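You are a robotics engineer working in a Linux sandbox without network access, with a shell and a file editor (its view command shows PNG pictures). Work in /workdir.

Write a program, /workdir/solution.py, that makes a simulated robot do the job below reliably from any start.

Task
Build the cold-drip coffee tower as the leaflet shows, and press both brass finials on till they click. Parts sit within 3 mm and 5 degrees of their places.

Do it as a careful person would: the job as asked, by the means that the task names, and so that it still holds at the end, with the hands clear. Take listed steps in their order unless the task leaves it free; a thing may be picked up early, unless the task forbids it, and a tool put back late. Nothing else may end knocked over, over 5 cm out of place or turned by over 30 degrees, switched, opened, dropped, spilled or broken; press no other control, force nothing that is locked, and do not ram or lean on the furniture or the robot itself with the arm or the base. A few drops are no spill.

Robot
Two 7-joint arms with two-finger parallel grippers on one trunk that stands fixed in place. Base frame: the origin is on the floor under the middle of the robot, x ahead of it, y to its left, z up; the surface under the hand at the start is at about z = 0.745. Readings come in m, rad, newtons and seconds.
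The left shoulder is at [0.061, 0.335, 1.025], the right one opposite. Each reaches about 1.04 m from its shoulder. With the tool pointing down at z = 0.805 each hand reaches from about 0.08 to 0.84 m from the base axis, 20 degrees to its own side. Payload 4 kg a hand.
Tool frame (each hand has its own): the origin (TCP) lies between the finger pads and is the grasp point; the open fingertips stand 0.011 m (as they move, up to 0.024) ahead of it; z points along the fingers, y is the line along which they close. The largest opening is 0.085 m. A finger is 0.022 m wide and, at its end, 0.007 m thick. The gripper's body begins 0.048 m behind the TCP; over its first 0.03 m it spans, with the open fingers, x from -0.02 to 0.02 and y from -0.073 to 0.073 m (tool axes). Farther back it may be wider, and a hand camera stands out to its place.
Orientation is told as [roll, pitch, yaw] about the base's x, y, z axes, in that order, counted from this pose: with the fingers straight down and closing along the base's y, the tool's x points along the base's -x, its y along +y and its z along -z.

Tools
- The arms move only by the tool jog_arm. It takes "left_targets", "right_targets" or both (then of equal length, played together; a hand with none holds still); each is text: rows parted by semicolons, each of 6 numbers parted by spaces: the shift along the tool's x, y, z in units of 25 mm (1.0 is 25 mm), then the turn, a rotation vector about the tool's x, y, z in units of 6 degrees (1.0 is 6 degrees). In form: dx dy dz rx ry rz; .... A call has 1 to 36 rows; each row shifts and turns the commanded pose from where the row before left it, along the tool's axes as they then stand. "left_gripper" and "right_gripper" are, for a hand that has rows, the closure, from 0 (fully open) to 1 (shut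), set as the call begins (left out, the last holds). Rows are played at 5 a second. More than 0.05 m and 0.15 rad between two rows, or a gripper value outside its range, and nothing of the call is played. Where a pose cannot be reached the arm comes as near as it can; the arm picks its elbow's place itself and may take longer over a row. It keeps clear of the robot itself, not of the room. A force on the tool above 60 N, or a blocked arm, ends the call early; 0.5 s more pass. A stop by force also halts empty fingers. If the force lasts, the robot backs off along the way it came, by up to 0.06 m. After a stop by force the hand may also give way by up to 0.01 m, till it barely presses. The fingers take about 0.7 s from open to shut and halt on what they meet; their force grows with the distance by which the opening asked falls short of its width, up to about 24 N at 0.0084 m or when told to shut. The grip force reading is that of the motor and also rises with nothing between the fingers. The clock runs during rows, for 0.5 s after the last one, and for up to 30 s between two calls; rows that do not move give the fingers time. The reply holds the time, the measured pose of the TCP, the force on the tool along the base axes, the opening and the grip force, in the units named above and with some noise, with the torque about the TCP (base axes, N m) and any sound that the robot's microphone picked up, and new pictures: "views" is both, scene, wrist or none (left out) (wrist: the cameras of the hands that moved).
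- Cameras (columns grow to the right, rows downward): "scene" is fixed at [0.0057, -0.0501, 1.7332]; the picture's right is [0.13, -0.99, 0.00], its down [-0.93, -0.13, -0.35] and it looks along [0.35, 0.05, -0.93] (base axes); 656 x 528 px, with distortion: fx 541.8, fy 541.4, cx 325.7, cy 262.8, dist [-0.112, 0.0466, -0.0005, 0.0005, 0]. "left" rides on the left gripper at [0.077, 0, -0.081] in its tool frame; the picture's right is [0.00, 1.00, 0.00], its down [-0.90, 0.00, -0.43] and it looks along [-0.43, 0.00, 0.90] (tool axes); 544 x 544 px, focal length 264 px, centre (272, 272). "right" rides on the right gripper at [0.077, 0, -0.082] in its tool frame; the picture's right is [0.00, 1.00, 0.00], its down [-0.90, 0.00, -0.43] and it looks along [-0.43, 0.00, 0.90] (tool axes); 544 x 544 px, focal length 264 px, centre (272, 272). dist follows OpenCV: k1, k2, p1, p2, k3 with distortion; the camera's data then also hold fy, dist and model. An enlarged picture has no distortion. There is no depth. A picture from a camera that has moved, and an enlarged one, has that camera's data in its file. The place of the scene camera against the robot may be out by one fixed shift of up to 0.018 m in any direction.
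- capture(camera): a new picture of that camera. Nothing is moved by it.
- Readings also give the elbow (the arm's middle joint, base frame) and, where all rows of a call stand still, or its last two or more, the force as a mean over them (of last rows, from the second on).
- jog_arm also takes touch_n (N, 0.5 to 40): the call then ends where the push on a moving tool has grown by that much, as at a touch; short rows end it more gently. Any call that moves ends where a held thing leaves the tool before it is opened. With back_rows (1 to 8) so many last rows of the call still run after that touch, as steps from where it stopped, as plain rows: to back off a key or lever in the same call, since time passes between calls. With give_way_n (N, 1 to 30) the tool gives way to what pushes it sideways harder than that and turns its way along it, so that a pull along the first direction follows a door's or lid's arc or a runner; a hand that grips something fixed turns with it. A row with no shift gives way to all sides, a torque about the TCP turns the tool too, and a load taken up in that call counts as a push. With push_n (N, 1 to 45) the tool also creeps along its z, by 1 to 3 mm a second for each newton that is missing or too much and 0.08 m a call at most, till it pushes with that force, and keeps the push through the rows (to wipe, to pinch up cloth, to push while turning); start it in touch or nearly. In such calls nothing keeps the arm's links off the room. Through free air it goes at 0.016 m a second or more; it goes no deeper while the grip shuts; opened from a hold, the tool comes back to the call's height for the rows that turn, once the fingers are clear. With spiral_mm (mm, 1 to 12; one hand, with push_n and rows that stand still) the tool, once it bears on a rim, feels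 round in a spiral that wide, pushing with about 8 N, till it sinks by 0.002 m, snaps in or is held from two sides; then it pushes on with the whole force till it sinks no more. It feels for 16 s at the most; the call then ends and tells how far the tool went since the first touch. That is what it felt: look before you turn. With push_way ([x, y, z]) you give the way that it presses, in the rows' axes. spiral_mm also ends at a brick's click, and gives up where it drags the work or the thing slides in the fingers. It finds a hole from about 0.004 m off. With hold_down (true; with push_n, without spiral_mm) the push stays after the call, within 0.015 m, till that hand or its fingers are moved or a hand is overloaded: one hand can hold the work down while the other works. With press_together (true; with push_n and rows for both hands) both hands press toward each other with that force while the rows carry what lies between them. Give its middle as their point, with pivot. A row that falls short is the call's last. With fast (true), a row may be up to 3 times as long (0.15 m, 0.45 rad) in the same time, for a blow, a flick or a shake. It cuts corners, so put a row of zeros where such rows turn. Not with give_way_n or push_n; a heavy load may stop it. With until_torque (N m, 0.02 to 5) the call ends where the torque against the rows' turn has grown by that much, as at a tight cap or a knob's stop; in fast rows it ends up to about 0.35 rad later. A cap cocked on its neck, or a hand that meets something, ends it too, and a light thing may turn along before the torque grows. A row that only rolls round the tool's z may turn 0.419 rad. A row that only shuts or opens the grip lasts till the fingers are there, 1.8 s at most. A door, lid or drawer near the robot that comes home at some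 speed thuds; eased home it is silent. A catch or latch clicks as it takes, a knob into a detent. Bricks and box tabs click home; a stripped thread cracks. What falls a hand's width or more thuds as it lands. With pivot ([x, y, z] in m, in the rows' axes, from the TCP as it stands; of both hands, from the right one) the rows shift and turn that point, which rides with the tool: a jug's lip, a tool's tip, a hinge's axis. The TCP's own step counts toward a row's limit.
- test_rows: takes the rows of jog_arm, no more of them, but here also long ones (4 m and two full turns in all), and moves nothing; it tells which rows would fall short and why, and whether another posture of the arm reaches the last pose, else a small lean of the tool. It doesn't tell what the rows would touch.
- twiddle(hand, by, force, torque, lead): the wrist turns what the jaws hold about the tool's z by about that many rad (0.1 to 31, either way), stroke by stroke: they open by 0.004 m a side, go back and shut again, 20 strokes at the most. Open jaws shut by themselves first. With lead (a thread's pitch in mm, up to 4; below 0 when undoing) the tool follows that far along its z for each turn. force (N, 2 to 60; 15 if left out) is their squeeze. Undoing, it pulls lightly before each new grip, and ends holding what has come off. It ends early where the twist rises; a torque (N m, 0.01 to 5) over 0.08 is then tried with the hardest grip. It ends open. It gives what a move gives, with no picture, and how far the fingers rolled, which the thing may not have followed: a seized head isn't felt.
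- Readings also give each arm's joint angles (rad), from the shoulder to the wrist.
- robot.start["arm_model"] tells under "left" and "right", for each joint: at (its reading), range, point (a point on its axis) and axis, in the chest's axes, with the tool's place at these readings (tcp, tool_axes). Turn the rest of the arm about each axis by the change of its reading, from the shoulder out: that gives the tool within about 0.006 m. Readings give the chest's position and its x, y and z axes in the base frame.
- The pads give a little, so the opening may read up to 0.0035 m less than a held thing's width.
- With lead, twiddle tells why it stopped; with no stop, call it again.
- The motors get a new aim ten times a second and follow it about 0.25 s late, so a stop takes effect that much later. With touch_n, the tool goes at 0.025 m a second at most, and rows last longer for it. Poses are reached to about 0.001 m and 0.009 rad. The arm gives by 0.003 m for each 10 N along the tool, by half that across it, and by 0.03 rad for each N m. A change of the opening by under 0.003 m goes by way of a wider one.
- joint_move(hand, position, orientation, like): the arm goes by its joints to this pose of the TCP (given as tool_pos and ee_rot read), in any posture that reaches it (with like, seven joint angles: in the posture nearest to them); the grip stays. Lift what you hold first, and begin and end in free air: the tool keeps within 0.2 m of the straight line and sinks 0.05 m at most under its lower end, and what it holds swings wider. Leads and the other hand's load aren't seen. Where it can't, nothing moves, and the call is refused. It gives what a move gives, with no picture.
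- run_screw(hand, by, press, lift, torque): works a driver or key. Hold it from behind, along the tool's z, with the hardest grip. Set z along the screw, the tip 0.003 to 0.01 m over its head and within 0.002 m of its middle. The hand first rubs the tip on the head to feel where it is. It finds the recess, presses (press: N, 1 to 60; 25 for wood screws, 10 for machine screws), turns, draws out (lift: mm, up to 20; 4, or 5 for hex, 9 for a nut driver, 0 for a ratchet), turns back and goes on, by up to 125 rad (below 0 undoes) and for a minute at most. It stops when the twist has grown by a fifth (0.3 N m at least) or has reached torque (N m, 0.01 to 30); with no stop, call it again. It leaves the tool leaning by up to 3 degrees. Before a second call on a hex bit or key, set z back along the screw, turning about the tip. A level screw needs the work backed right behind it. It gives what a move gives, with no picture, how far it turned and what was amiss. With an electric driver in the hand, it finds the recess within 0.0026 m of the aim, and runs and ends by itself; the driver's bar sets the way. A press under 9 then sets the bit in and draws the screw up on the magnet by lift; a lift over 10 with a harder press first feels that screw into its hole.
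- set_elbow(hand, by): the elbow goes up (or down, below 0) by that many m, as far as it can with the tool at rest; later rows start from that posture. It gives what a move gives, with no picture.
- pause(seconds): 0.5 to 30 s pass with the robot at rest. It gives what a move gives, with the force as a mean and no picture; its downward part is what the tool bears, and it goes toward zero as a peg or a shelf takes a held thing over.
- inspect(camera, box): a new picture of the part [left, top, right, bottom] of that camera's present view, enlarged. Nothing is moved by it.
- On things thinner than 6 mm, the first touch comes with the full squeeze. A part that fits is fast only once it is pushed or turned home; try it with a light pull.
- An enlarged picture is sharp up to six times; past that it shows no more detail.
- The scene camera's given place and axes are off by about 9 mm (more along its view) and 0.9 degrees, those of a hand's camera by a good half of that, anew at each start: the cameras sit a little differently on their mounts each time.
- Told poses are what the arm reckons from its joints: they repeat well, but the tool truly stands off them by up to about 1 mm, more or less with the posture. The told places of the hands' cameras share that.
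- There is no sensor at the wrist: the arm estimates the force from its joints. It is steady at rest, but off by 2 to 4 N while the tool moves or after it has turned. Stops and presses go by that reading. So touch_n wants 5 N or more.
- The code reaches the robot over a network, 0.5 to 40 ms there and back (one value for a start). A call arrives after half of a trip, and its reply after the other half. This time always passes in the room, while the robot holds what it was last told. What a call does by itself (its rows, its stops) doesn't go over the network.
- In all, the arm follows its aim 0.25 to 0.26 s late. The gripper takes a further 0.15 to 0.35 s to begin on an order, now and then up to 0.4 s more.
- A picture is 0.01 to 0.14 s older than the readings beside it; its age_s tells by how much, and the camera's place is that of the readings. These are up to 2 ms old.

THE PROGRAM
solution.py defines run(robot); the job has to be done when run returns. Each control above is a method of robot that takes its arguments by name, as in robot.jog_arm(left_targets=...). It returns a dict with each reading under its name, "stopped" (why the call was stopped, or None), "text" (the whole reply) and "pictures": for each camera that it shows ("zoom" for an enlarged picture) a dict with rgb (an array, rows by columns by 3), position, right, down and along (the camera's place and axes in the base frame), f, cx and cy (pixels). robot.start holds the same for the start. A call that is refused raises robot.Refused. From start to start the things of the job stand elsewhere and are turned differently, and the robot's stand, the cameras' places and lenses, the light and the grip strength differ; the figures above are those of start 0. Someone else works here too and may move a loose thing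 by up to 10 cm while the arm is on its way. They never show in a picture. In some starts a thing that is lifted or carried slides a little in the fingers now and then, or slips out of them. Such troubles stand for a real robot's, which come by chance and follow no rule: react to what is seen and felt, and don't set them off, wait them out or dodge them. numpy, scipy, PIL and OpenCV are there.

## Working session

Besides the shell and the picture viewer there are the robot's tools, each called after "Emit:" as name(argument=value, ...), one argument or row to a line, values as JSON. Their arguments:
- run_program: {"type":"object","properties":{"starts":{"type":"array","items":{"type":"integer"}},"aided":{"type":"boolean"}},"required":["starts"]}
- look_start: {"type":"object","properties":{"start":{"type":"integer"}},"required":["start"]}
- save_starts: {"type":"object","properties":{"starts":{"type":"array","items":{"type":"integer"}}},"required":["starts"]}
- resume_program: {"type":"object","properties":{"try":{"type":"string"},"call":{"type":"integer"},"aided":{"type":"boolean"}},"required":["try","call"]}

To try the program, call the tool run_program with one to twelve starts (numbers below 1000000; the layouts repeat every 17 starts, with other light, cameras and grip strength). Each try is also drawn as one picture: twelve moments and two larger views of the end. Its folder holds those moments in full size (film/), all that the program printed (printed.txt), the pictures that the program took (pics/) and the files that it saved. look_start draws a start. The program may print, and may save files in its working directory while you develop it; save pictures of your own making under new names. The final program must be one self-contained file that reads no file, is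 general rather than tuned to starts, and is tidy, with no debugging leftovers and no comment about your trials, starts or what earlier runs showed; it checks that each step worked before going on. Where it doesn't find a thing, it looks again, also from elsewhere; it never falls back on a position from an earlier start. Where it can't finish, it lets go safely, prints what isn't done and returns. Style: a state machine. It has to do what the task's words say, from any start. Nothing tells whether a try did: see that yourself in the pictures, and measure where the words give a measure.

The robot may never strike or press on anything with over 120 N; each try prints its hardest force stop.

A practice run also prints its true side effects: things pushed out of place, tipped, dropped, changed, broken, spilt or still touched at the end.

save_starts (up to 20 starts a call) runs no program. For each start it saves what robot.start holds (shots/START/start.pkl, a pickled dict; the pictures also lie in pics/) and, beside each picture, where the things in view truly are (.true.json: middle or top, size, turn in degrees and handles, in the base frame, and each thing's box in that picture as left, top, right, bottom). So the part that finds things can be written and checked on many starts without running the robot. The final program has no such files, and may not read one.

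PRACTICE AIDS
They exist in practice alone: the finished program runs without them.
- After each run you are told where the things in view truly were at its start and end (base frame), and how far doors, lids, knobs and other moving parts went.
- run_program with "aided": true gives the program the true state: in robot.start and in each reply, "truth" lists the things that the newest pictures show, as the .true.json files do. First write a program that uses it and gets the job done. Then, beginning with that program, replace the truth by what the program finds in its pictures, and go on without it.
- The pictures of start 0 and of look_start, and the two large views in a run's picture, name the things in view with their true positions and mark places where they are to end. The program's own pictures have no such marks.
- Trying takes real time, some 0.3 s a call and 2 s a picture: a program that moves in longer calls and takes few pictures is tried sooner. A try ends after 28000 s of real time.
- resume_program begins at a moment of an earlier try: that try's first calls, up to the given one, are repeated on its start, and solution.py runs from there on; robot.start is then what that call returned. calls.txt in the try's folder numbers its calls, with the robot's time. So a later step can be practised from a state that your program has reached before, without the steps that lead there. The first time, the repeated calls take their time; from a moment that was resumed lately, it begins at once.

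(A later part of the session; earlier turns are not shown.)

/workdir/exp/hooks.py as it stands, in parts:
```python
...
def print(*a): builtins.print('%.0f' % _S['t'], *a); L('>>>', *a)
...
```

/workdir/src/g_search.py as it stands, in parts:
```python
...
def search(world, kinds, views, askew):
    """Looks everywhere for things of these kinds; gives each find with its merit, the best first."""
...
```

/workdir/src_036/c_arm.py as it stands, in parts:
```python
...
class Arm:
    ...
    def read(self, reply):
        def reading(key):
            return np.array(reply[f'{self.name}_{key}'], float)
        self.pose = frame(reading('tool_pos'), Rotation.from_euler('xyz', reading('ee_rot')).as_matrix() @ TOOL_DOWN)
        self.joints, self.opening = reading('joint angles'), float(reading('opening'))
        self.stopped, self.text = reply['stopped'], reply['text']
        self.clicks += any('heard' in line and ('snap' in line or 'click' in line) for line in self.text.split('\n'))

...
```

View /workdir/runs/036_start154/film.png

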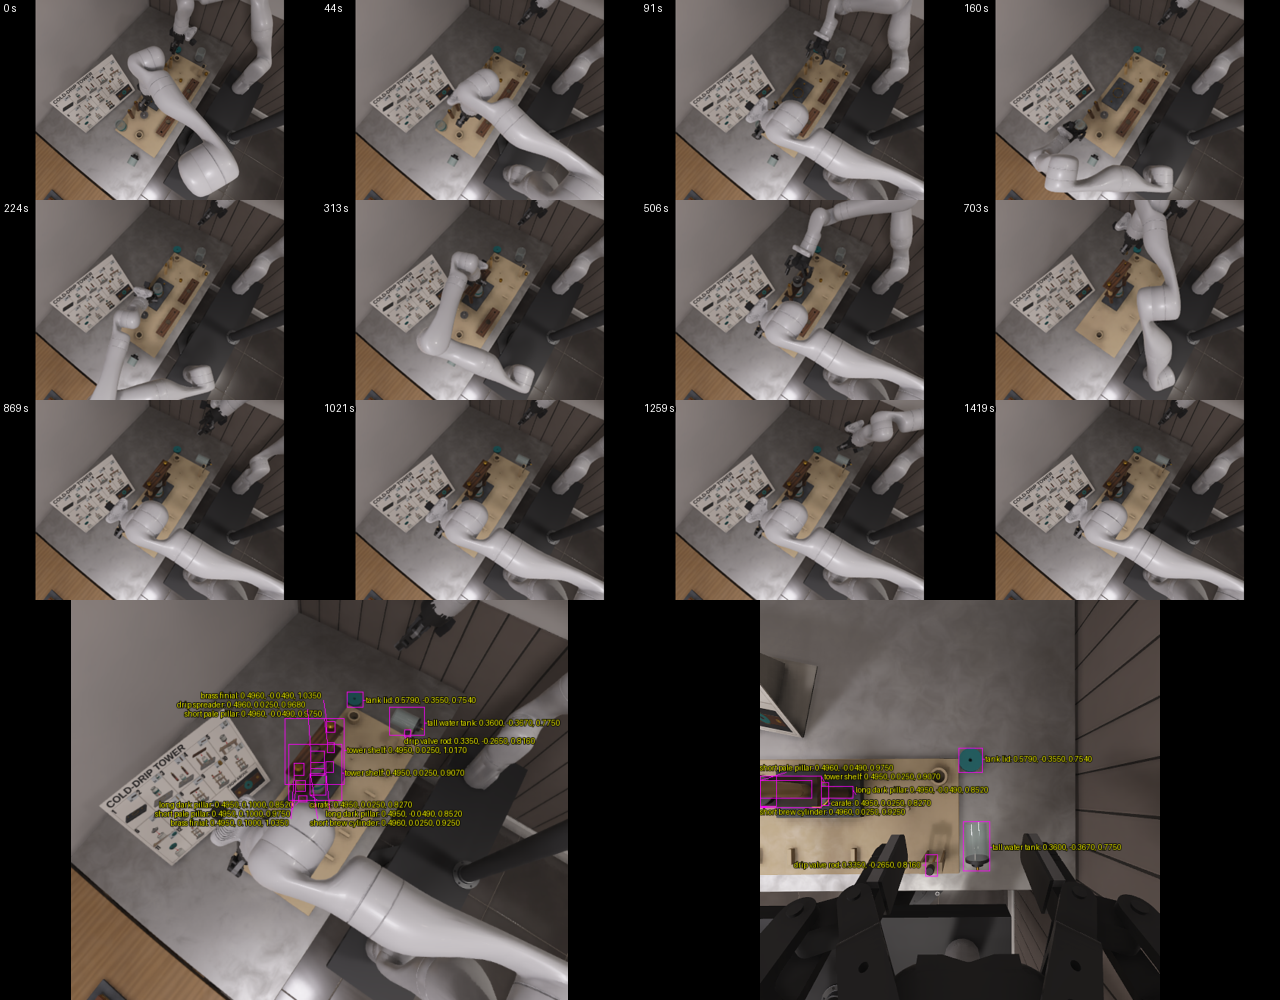

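```bash
cd /workdir && ls runs/036_start154/film && awk '{print}' runs/036_start154/calls.txt | cut -c1-170 | grep -n "" | awk -F: '1' | sed -n 1,3p; python3 - <<'E'
import re
L=open('/workdir/runs/036_start154/calls.txt').read().splitlines()
print(len(L))
for l in L:
    m=re.search(r'(\d+\.?\d*) ?s',l)
    if m and 690<float(m.group(1))<880: print(l[:190])
E
ls runs/036_start154/pics | grep -c png; ls runs/036_start154/pics | grep png | tr '\n' ' '
```

```text
00_0s.png
01_44s.png
02_91s.png
03_160s.png
04_224s.png
05_313s.png
06_506s.png
07_703s.png
08_869s.png
09_1021s.png
10_1259s.png
11_1419s.png
1:1 1.0 s jog_arm
2:2 9.3 s joint_move
3:3 10.4 s jog_arm
953
378 690.4 s jog_arm
379 692.3 s jog_arm
380 694.1 s jog_arm
381 696.0 s jog_arm
382 697.9 s jog_arm
383 699.6 s jog_arm
384 699.8 s test_rows
385 701.7 s jog_arm
386 703.5 s jog_arm
387 704.8 s jog_arm
388 704.8 s inspect
389 707.2 s jog_arm
390 707.2 s inspect
391 708.9 s jog_arm
392 714.9 s jog_arm
393 715.9 s jog_arm
394 717.8 s jog_arm
395 720.0 s jog_arm
396 720.0 s inspect
397 729.5 s test_rows
398 731.3 s jog_arm
399 733.2 s jog_arm
400 734.8 s jog_arm
401 735.0 s test_rows
402 736.8 s jog_arm
403 738.5 s jog_arm
404 739.9 s jog_arm
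405 739.9 s inspect
406 740.4 s inspect
407 742.2 s jog_arm
408 742.4 s test_rows
409 743.9 s jog_arm
410 744.0 s inspect
411 745.4 s test_rows
412 747.3 s jog_arm
413 749.1 s jog_arm
414 750.4 s jog_arm
415 751.9 s joint_move
416 752.1 s test_rows
417 753.8 s jog_arm
418 753.9 s test_rows
419 755.8 s jog_arm
420 757.7 s jog_arm
421 757.8 s inspect
422 758.0 s test_rows
423 759.7 s jog_arm
424 759.8 s inspect
425 759.9 s test_rows
426 761.6 s jog_arm
427 763.4 s jog_arm
428 763.5 s test_rows
429 765.3 s jog_arm
430 766.6 s jog_arm
431 766.6 s inspect
432 766.8 s test_rows
433 768.8 s jog_arm
434 769.9 s jog_arm
435 770.0 s inspect
436 774.9 s test_rows
437 776.7 s jog_arm
438 778.4 s jog_arm
439 780.0 s joint_move
440 780.2 s test_rows
441 781.9 s jog_arm
442 781.9 s inspect
443 782.1 s test_rows
444 784.0 s jog_arm
445 785.4 s jog_arm
446 785.5 s inspect
447 785.7 s test_rows
448 787.9 s jog_arm
449 789.6 s jog_arm
450 789.6 s inspect
451 789.8 s test_rows
452 791.6 s jog_arm
453 792.9 s jog_arm
454 793.0 s inspect
455 793.1 s test_rows
456 795.0 s jog_arm
457 796.1 s jog_arm
458 797.8 s joint_move
459 798.0 s test_rows
460 799.7 s jog_arm
461 799.7 s inspect
462 799.9 s test_rows
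463 802.0 s jog_arm
464 802.1 s test_rows
465 804.6 s jog_arm
466 804.6 s inspect
467 804.8 s test_rows
468 807.1 s jog_arm
469 808.5 s jog_arm
470 808.5 s inspect
471 808.7 s test_rows
472 810.6 s jog_arm
473 810.6 s inspect
474 825.3 s test_rows
475 827.2 s jog_arm
476 828.5 s jog_arm
477 828.7 s test_rows
478 830.5 s jog_arm
479 832.4 s jog_arm
480 832.5 s inspect
481 841.9 s test_rows
482 843.7 s jog_arm
483 845.6 s jog_arm
484 845.8 s test_rows
485 847.6 s jog_arm
486 849.7 s jog_arm
487 849.8 s inspect
488 850.0 s test_rows
489 852.0 s jog_arm
490 852.1 s inspect
491 852.2 s test_rows
492 854.1 s jog_arm
493 856.8 s jog_arm
494 858.4 s jog_arm
495 858.5 s test_rows
496 860.3 s jog_arm
497 861.6 s jog_arm
498 861.6 s inspect
499 861.8 s test_rows
500 863.5 s jog_arm
501 863.6 s inspect
502 867.1 s test_rows
503 868.9 s jog_arm
504 870.4 s jog_arm
505 872.4 s joint_move
506 872.6 s test_rows
507 874.4 s jog_arm
508 874.5 s inspect
509 874.6 s test_rows
510 876.7 s jog_arm
511 878.2 s jog_arm
512 878.2 s inspect
513 878.6 s test_rows
203
000_left.png 000_right.png 000_scene.png 010_zoom.png 014_zoom.png 017_zoom.png 018_zoom.png 021_zoom.png 026_zoom.png 032_zoom.png 036_zoom.png 041_zoom.png 044_zoom.png 048_zoom.png 055_zoom.png 064_zoom.png 070_zoom.png 074_zoom.png 078_zoom.png 083_zoom.png 086_zoom.png 089_zoom.png 099_zoom.png 1001_zoom.png 1005_zoom.png 1008_zoom.png 111_zoom.png 112_zoom.png 117_zoom.png 132_zoom.png 135_zoom.png 139_zoom.png 141_zoom.png 147_zoom.png 153_zoom.png 154_zoom.png 158_zoom.png 169_zoom.png 171_zoom.png 177_zoom.png 182_zoom.png 183_zoom.png 188_zoom.png 200_zoom.png 202_zoom.png 208_zoom.png 212_zoom.png 213_zoom.png 218_zoom.png 224_zoom.png 226_zoom.png 232_zoom.png 237_zoom.png 238_zoom.png 243_zoom.png 254_zoom.png 256_zoom.png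 262_zoom.png 268_zoom.png 269_zoom.png 273_zoom.png 283_zoom.png 285_zoom.png 290_zoom.png 301_zoom.png 302_zoom.png 306_zoom.png 315_zoom.png 317_zoom.png 322_zoom.png 327_zoom.png 328_zoom.png 332_zoom.png 338_zoom.png 340_zoom.png 346_zoom.png 352_zoom.png 353_zoom.png 357_zoom.png 366_zoom.png 368_zoom.png 373_zoom.png 378_zoom.png 379_zoom.png 383_zoom.png 391_zoom.png 393_zoom.png 400_zoom.png 411_zoom.png 412_zoom.png 418_zoom.png 434_zoom.png 436_zoom.png 442_zoom.png 451_zoom.png 452_zoom.png 457_zoom.png 468_zoom.png 471_zoom.png 478_zoom.png 482_zoom.png 490_zoom.png 494_zoom.png 498_zoom.png 502_zoom.png 509_zoom.png 514_zoom.png 518_zoom.png 521_zoom.png 529_zoom.png 536_zoom.png 539_zoom.png 547_zoom.png 550_zoom.png 558_zoom.png 562_zoom.png 567_zoom.png 571_zoom.png 578_zoom.png 582_zoom.png 586_zoom.png 589_zoom.png 597_zoom.png 600_zoom.png 608_zoom.png 611_zoom.png 617_zoom.png 621_zoom.png 625_zoom.png 629_zoom.png 637_zoom.png 641_zoom.png 645_zoom.png 648_zoom.png 656_zoom.png 659_zoom.png 667_zoom.png 670_zoom.png 677_zoom.png 681_zoom.png 686_zoom.png 690_zoom.png 697_zoom.png 701_zoom.png 705_zoom.png 708_zoom.png 715_zoom.png 718_zoom.png 727_zoom.png 730_zoom.png 736_zoom.png 740_zoom.png 745_zoom.png 749_zoom.png 756_zoom.png 760_zoom.png 764_zoom.png 767_zoom.png 776_zoom.png 779_zoom.png 787_zoom.png 790_zoom.png 796_zoom.png 800_zoom.png 805_zoom.png 809_zoom.png 816_zoom.png 820_zoom.png 824_zoom.png 828_zoom.png 836_zoom.png 839_zoom.png 847_zoom.png 850_zoom.png 856_zoom.png 860_zoom.png 865_zoom.png 869_zoom.png 876_zoom.png 881_zoom.png 885_zoom.png 888_zoom.png 896_zoom.png 899_zoom.png 907_zoom.png 910_zoom.png 916_zoom.png 920_zoom.png 925_zoom.png 929_zoom.png 937_zoom.png 941_zoom.png 945_zoom.png 948_zoom.png 956_zoom.png 959_zoom.png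 967_zoom.png 970_zoom.png 976_zoom.png 980_zoom.png 985_zoom.png 989_zoom.png 997_zoom.png 
```

```bash
cd /workdir && python3 - <<'E'
from PIL import Image, ImageDraw
d='runs/036_start154/'
fs=['film/00_0s.png','film/06_506s.png','film/07_703s.png','film/08_869s.png']+['pics/%s_zoom.png'%n for n in (411,412,418,434,436,442,451,452,457,468,471,478)]
W=380
im=Image.new('RGB',(4*W,4*W))
for i,f in enumerate(fs):
    a=Image.open(d+f).convert('RGB')
    if f.startswith('film'):
        w,h=a.size
        a=a.crop((int(w*.45),int(h*.08),int(w*.85),int(h*.5)))
    a=a.resize((W,W))
    ImageDraw.Draw(a).text((4,4),f,fill=(255,255,0))
    im.paste(a,((i%4)*W,(i//4)*W))
im.save('/tmp/m154.png')
E
```

```text
(no output)
```

View /tmp/m154.png

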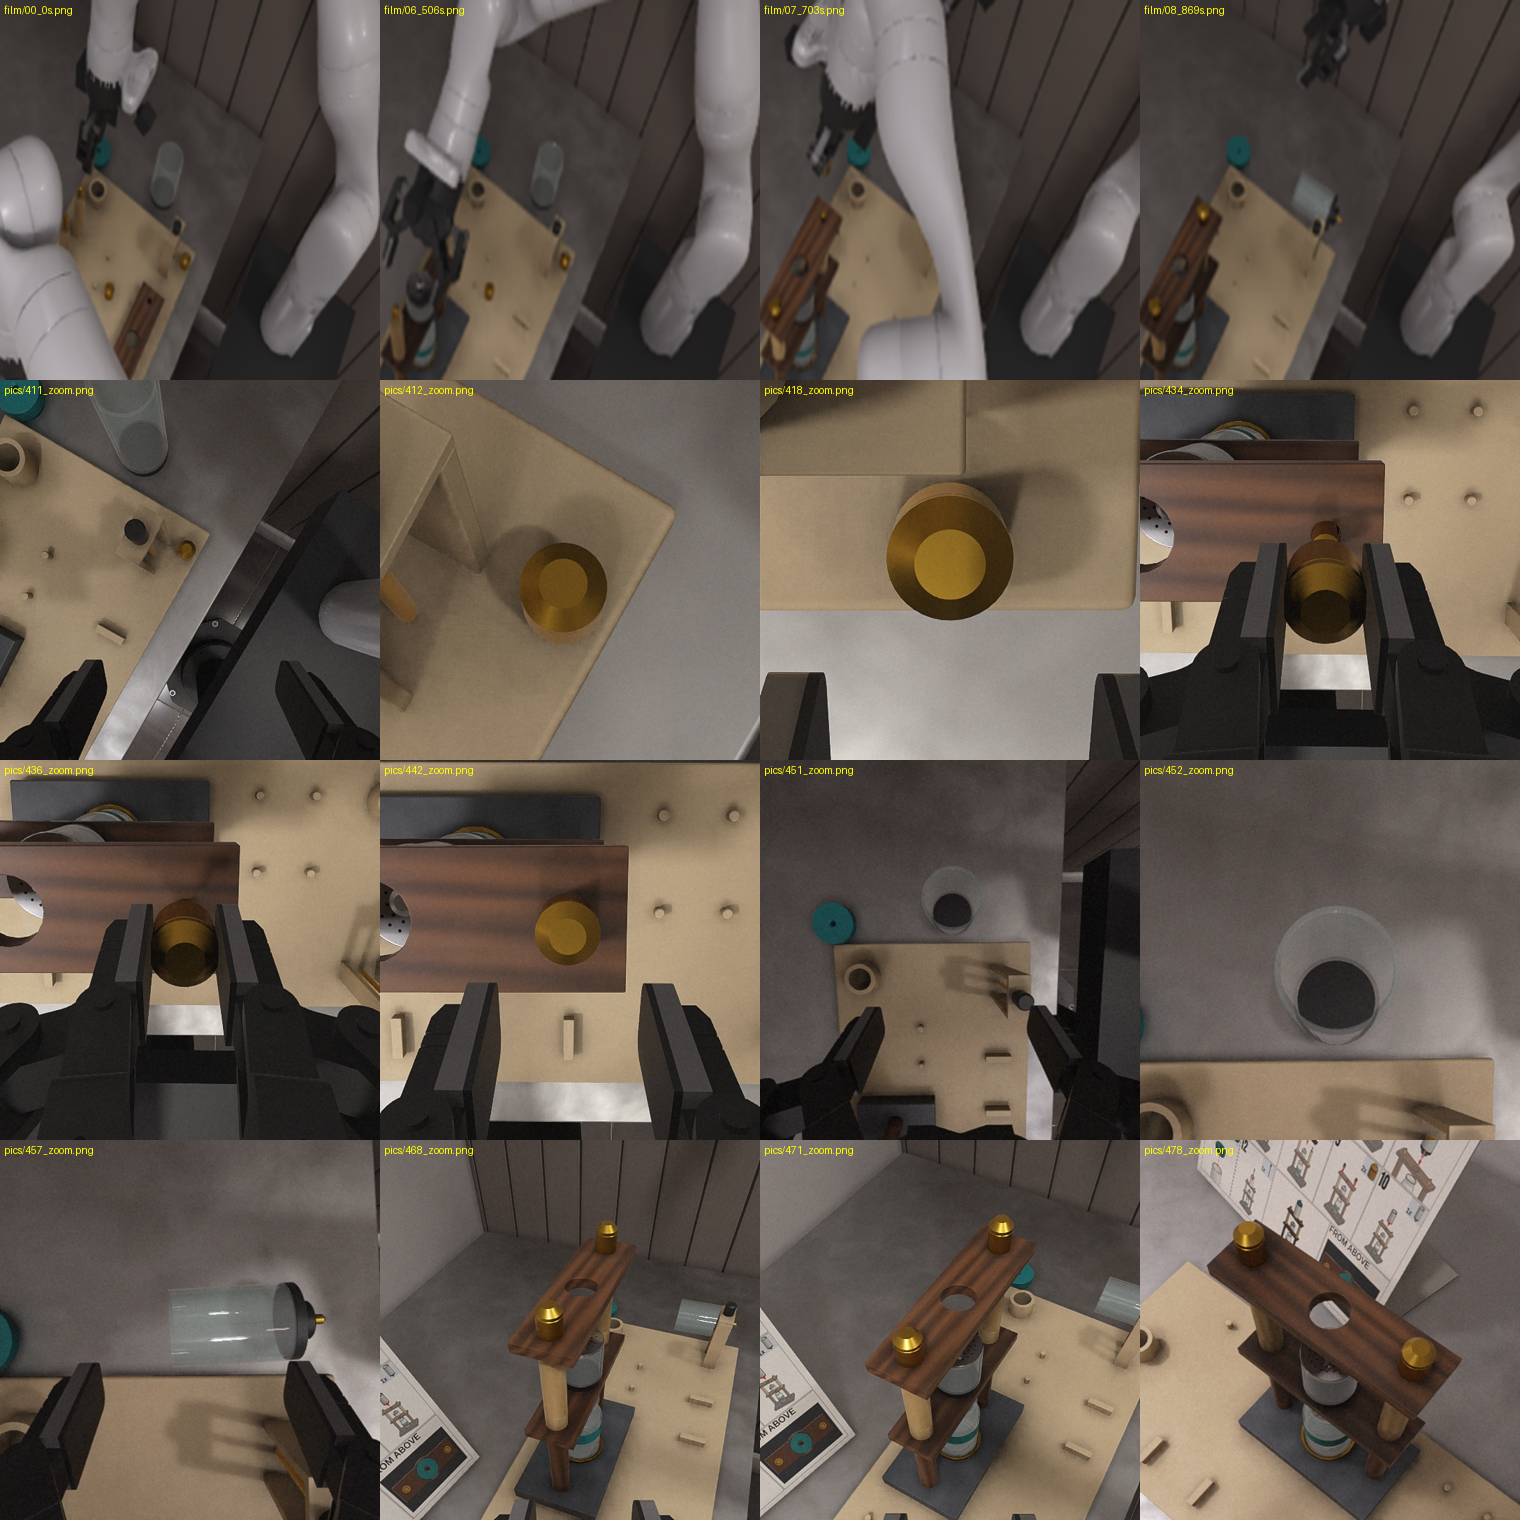

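```bash
cd /workdir && for d in runs/036_start*; do echo "== $d"; sort $d/printed.txt | uniq -c; done; cmp solution.py runs/036_start166/solution.py && echo "delivered file == tried file"
```

```text
== runs/036_start152
      1 Setback: the carafe is no longer where it was
      1 The tower is built and both finials clicked.
== runs/036_start153
      1 Setback: the short brew cylinder is no longer where it was
      1 The tower is built and both finials clicked.
== runs/036_start154
      1 Not done: drip spreader, tall water tank, tank lid, drip valve rod
      8 Setback: no grasp reaches the drip spreader
      1 Setback: the tall water tank is no longer where it was
      1 The drip spreader is not in its place.
== runs/036_start155
      1 The tower is built and both finials clicked.
== runs/036_start156
      1 The tower is built and both finials clicked.
== runs/036_start157
      1 Setback: the right arm was stopped on its way: stopped in row 2 (right hand): the held thing left the tool; the commanded pose is now the measured one
      1 Setback: the right arm was stopped on its way: stopped in row 6 (right hand): the held thing left the tool; the commanded pose is now the measured one
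      1 The tower is built and both finials clicked.
== runs/036_start158
      1 The tower is built and both finials clicked.
== runs/036_start162
      1 The tower is built and both finials clicked.
== runs/036_start163
      1 The tower is built and both finials clicked.
== runs/036_start166
      1 Setback: the tall water tank slipped out of the fingers
      1 The tower is built and both finials clicked.
delivered file == tried file
```

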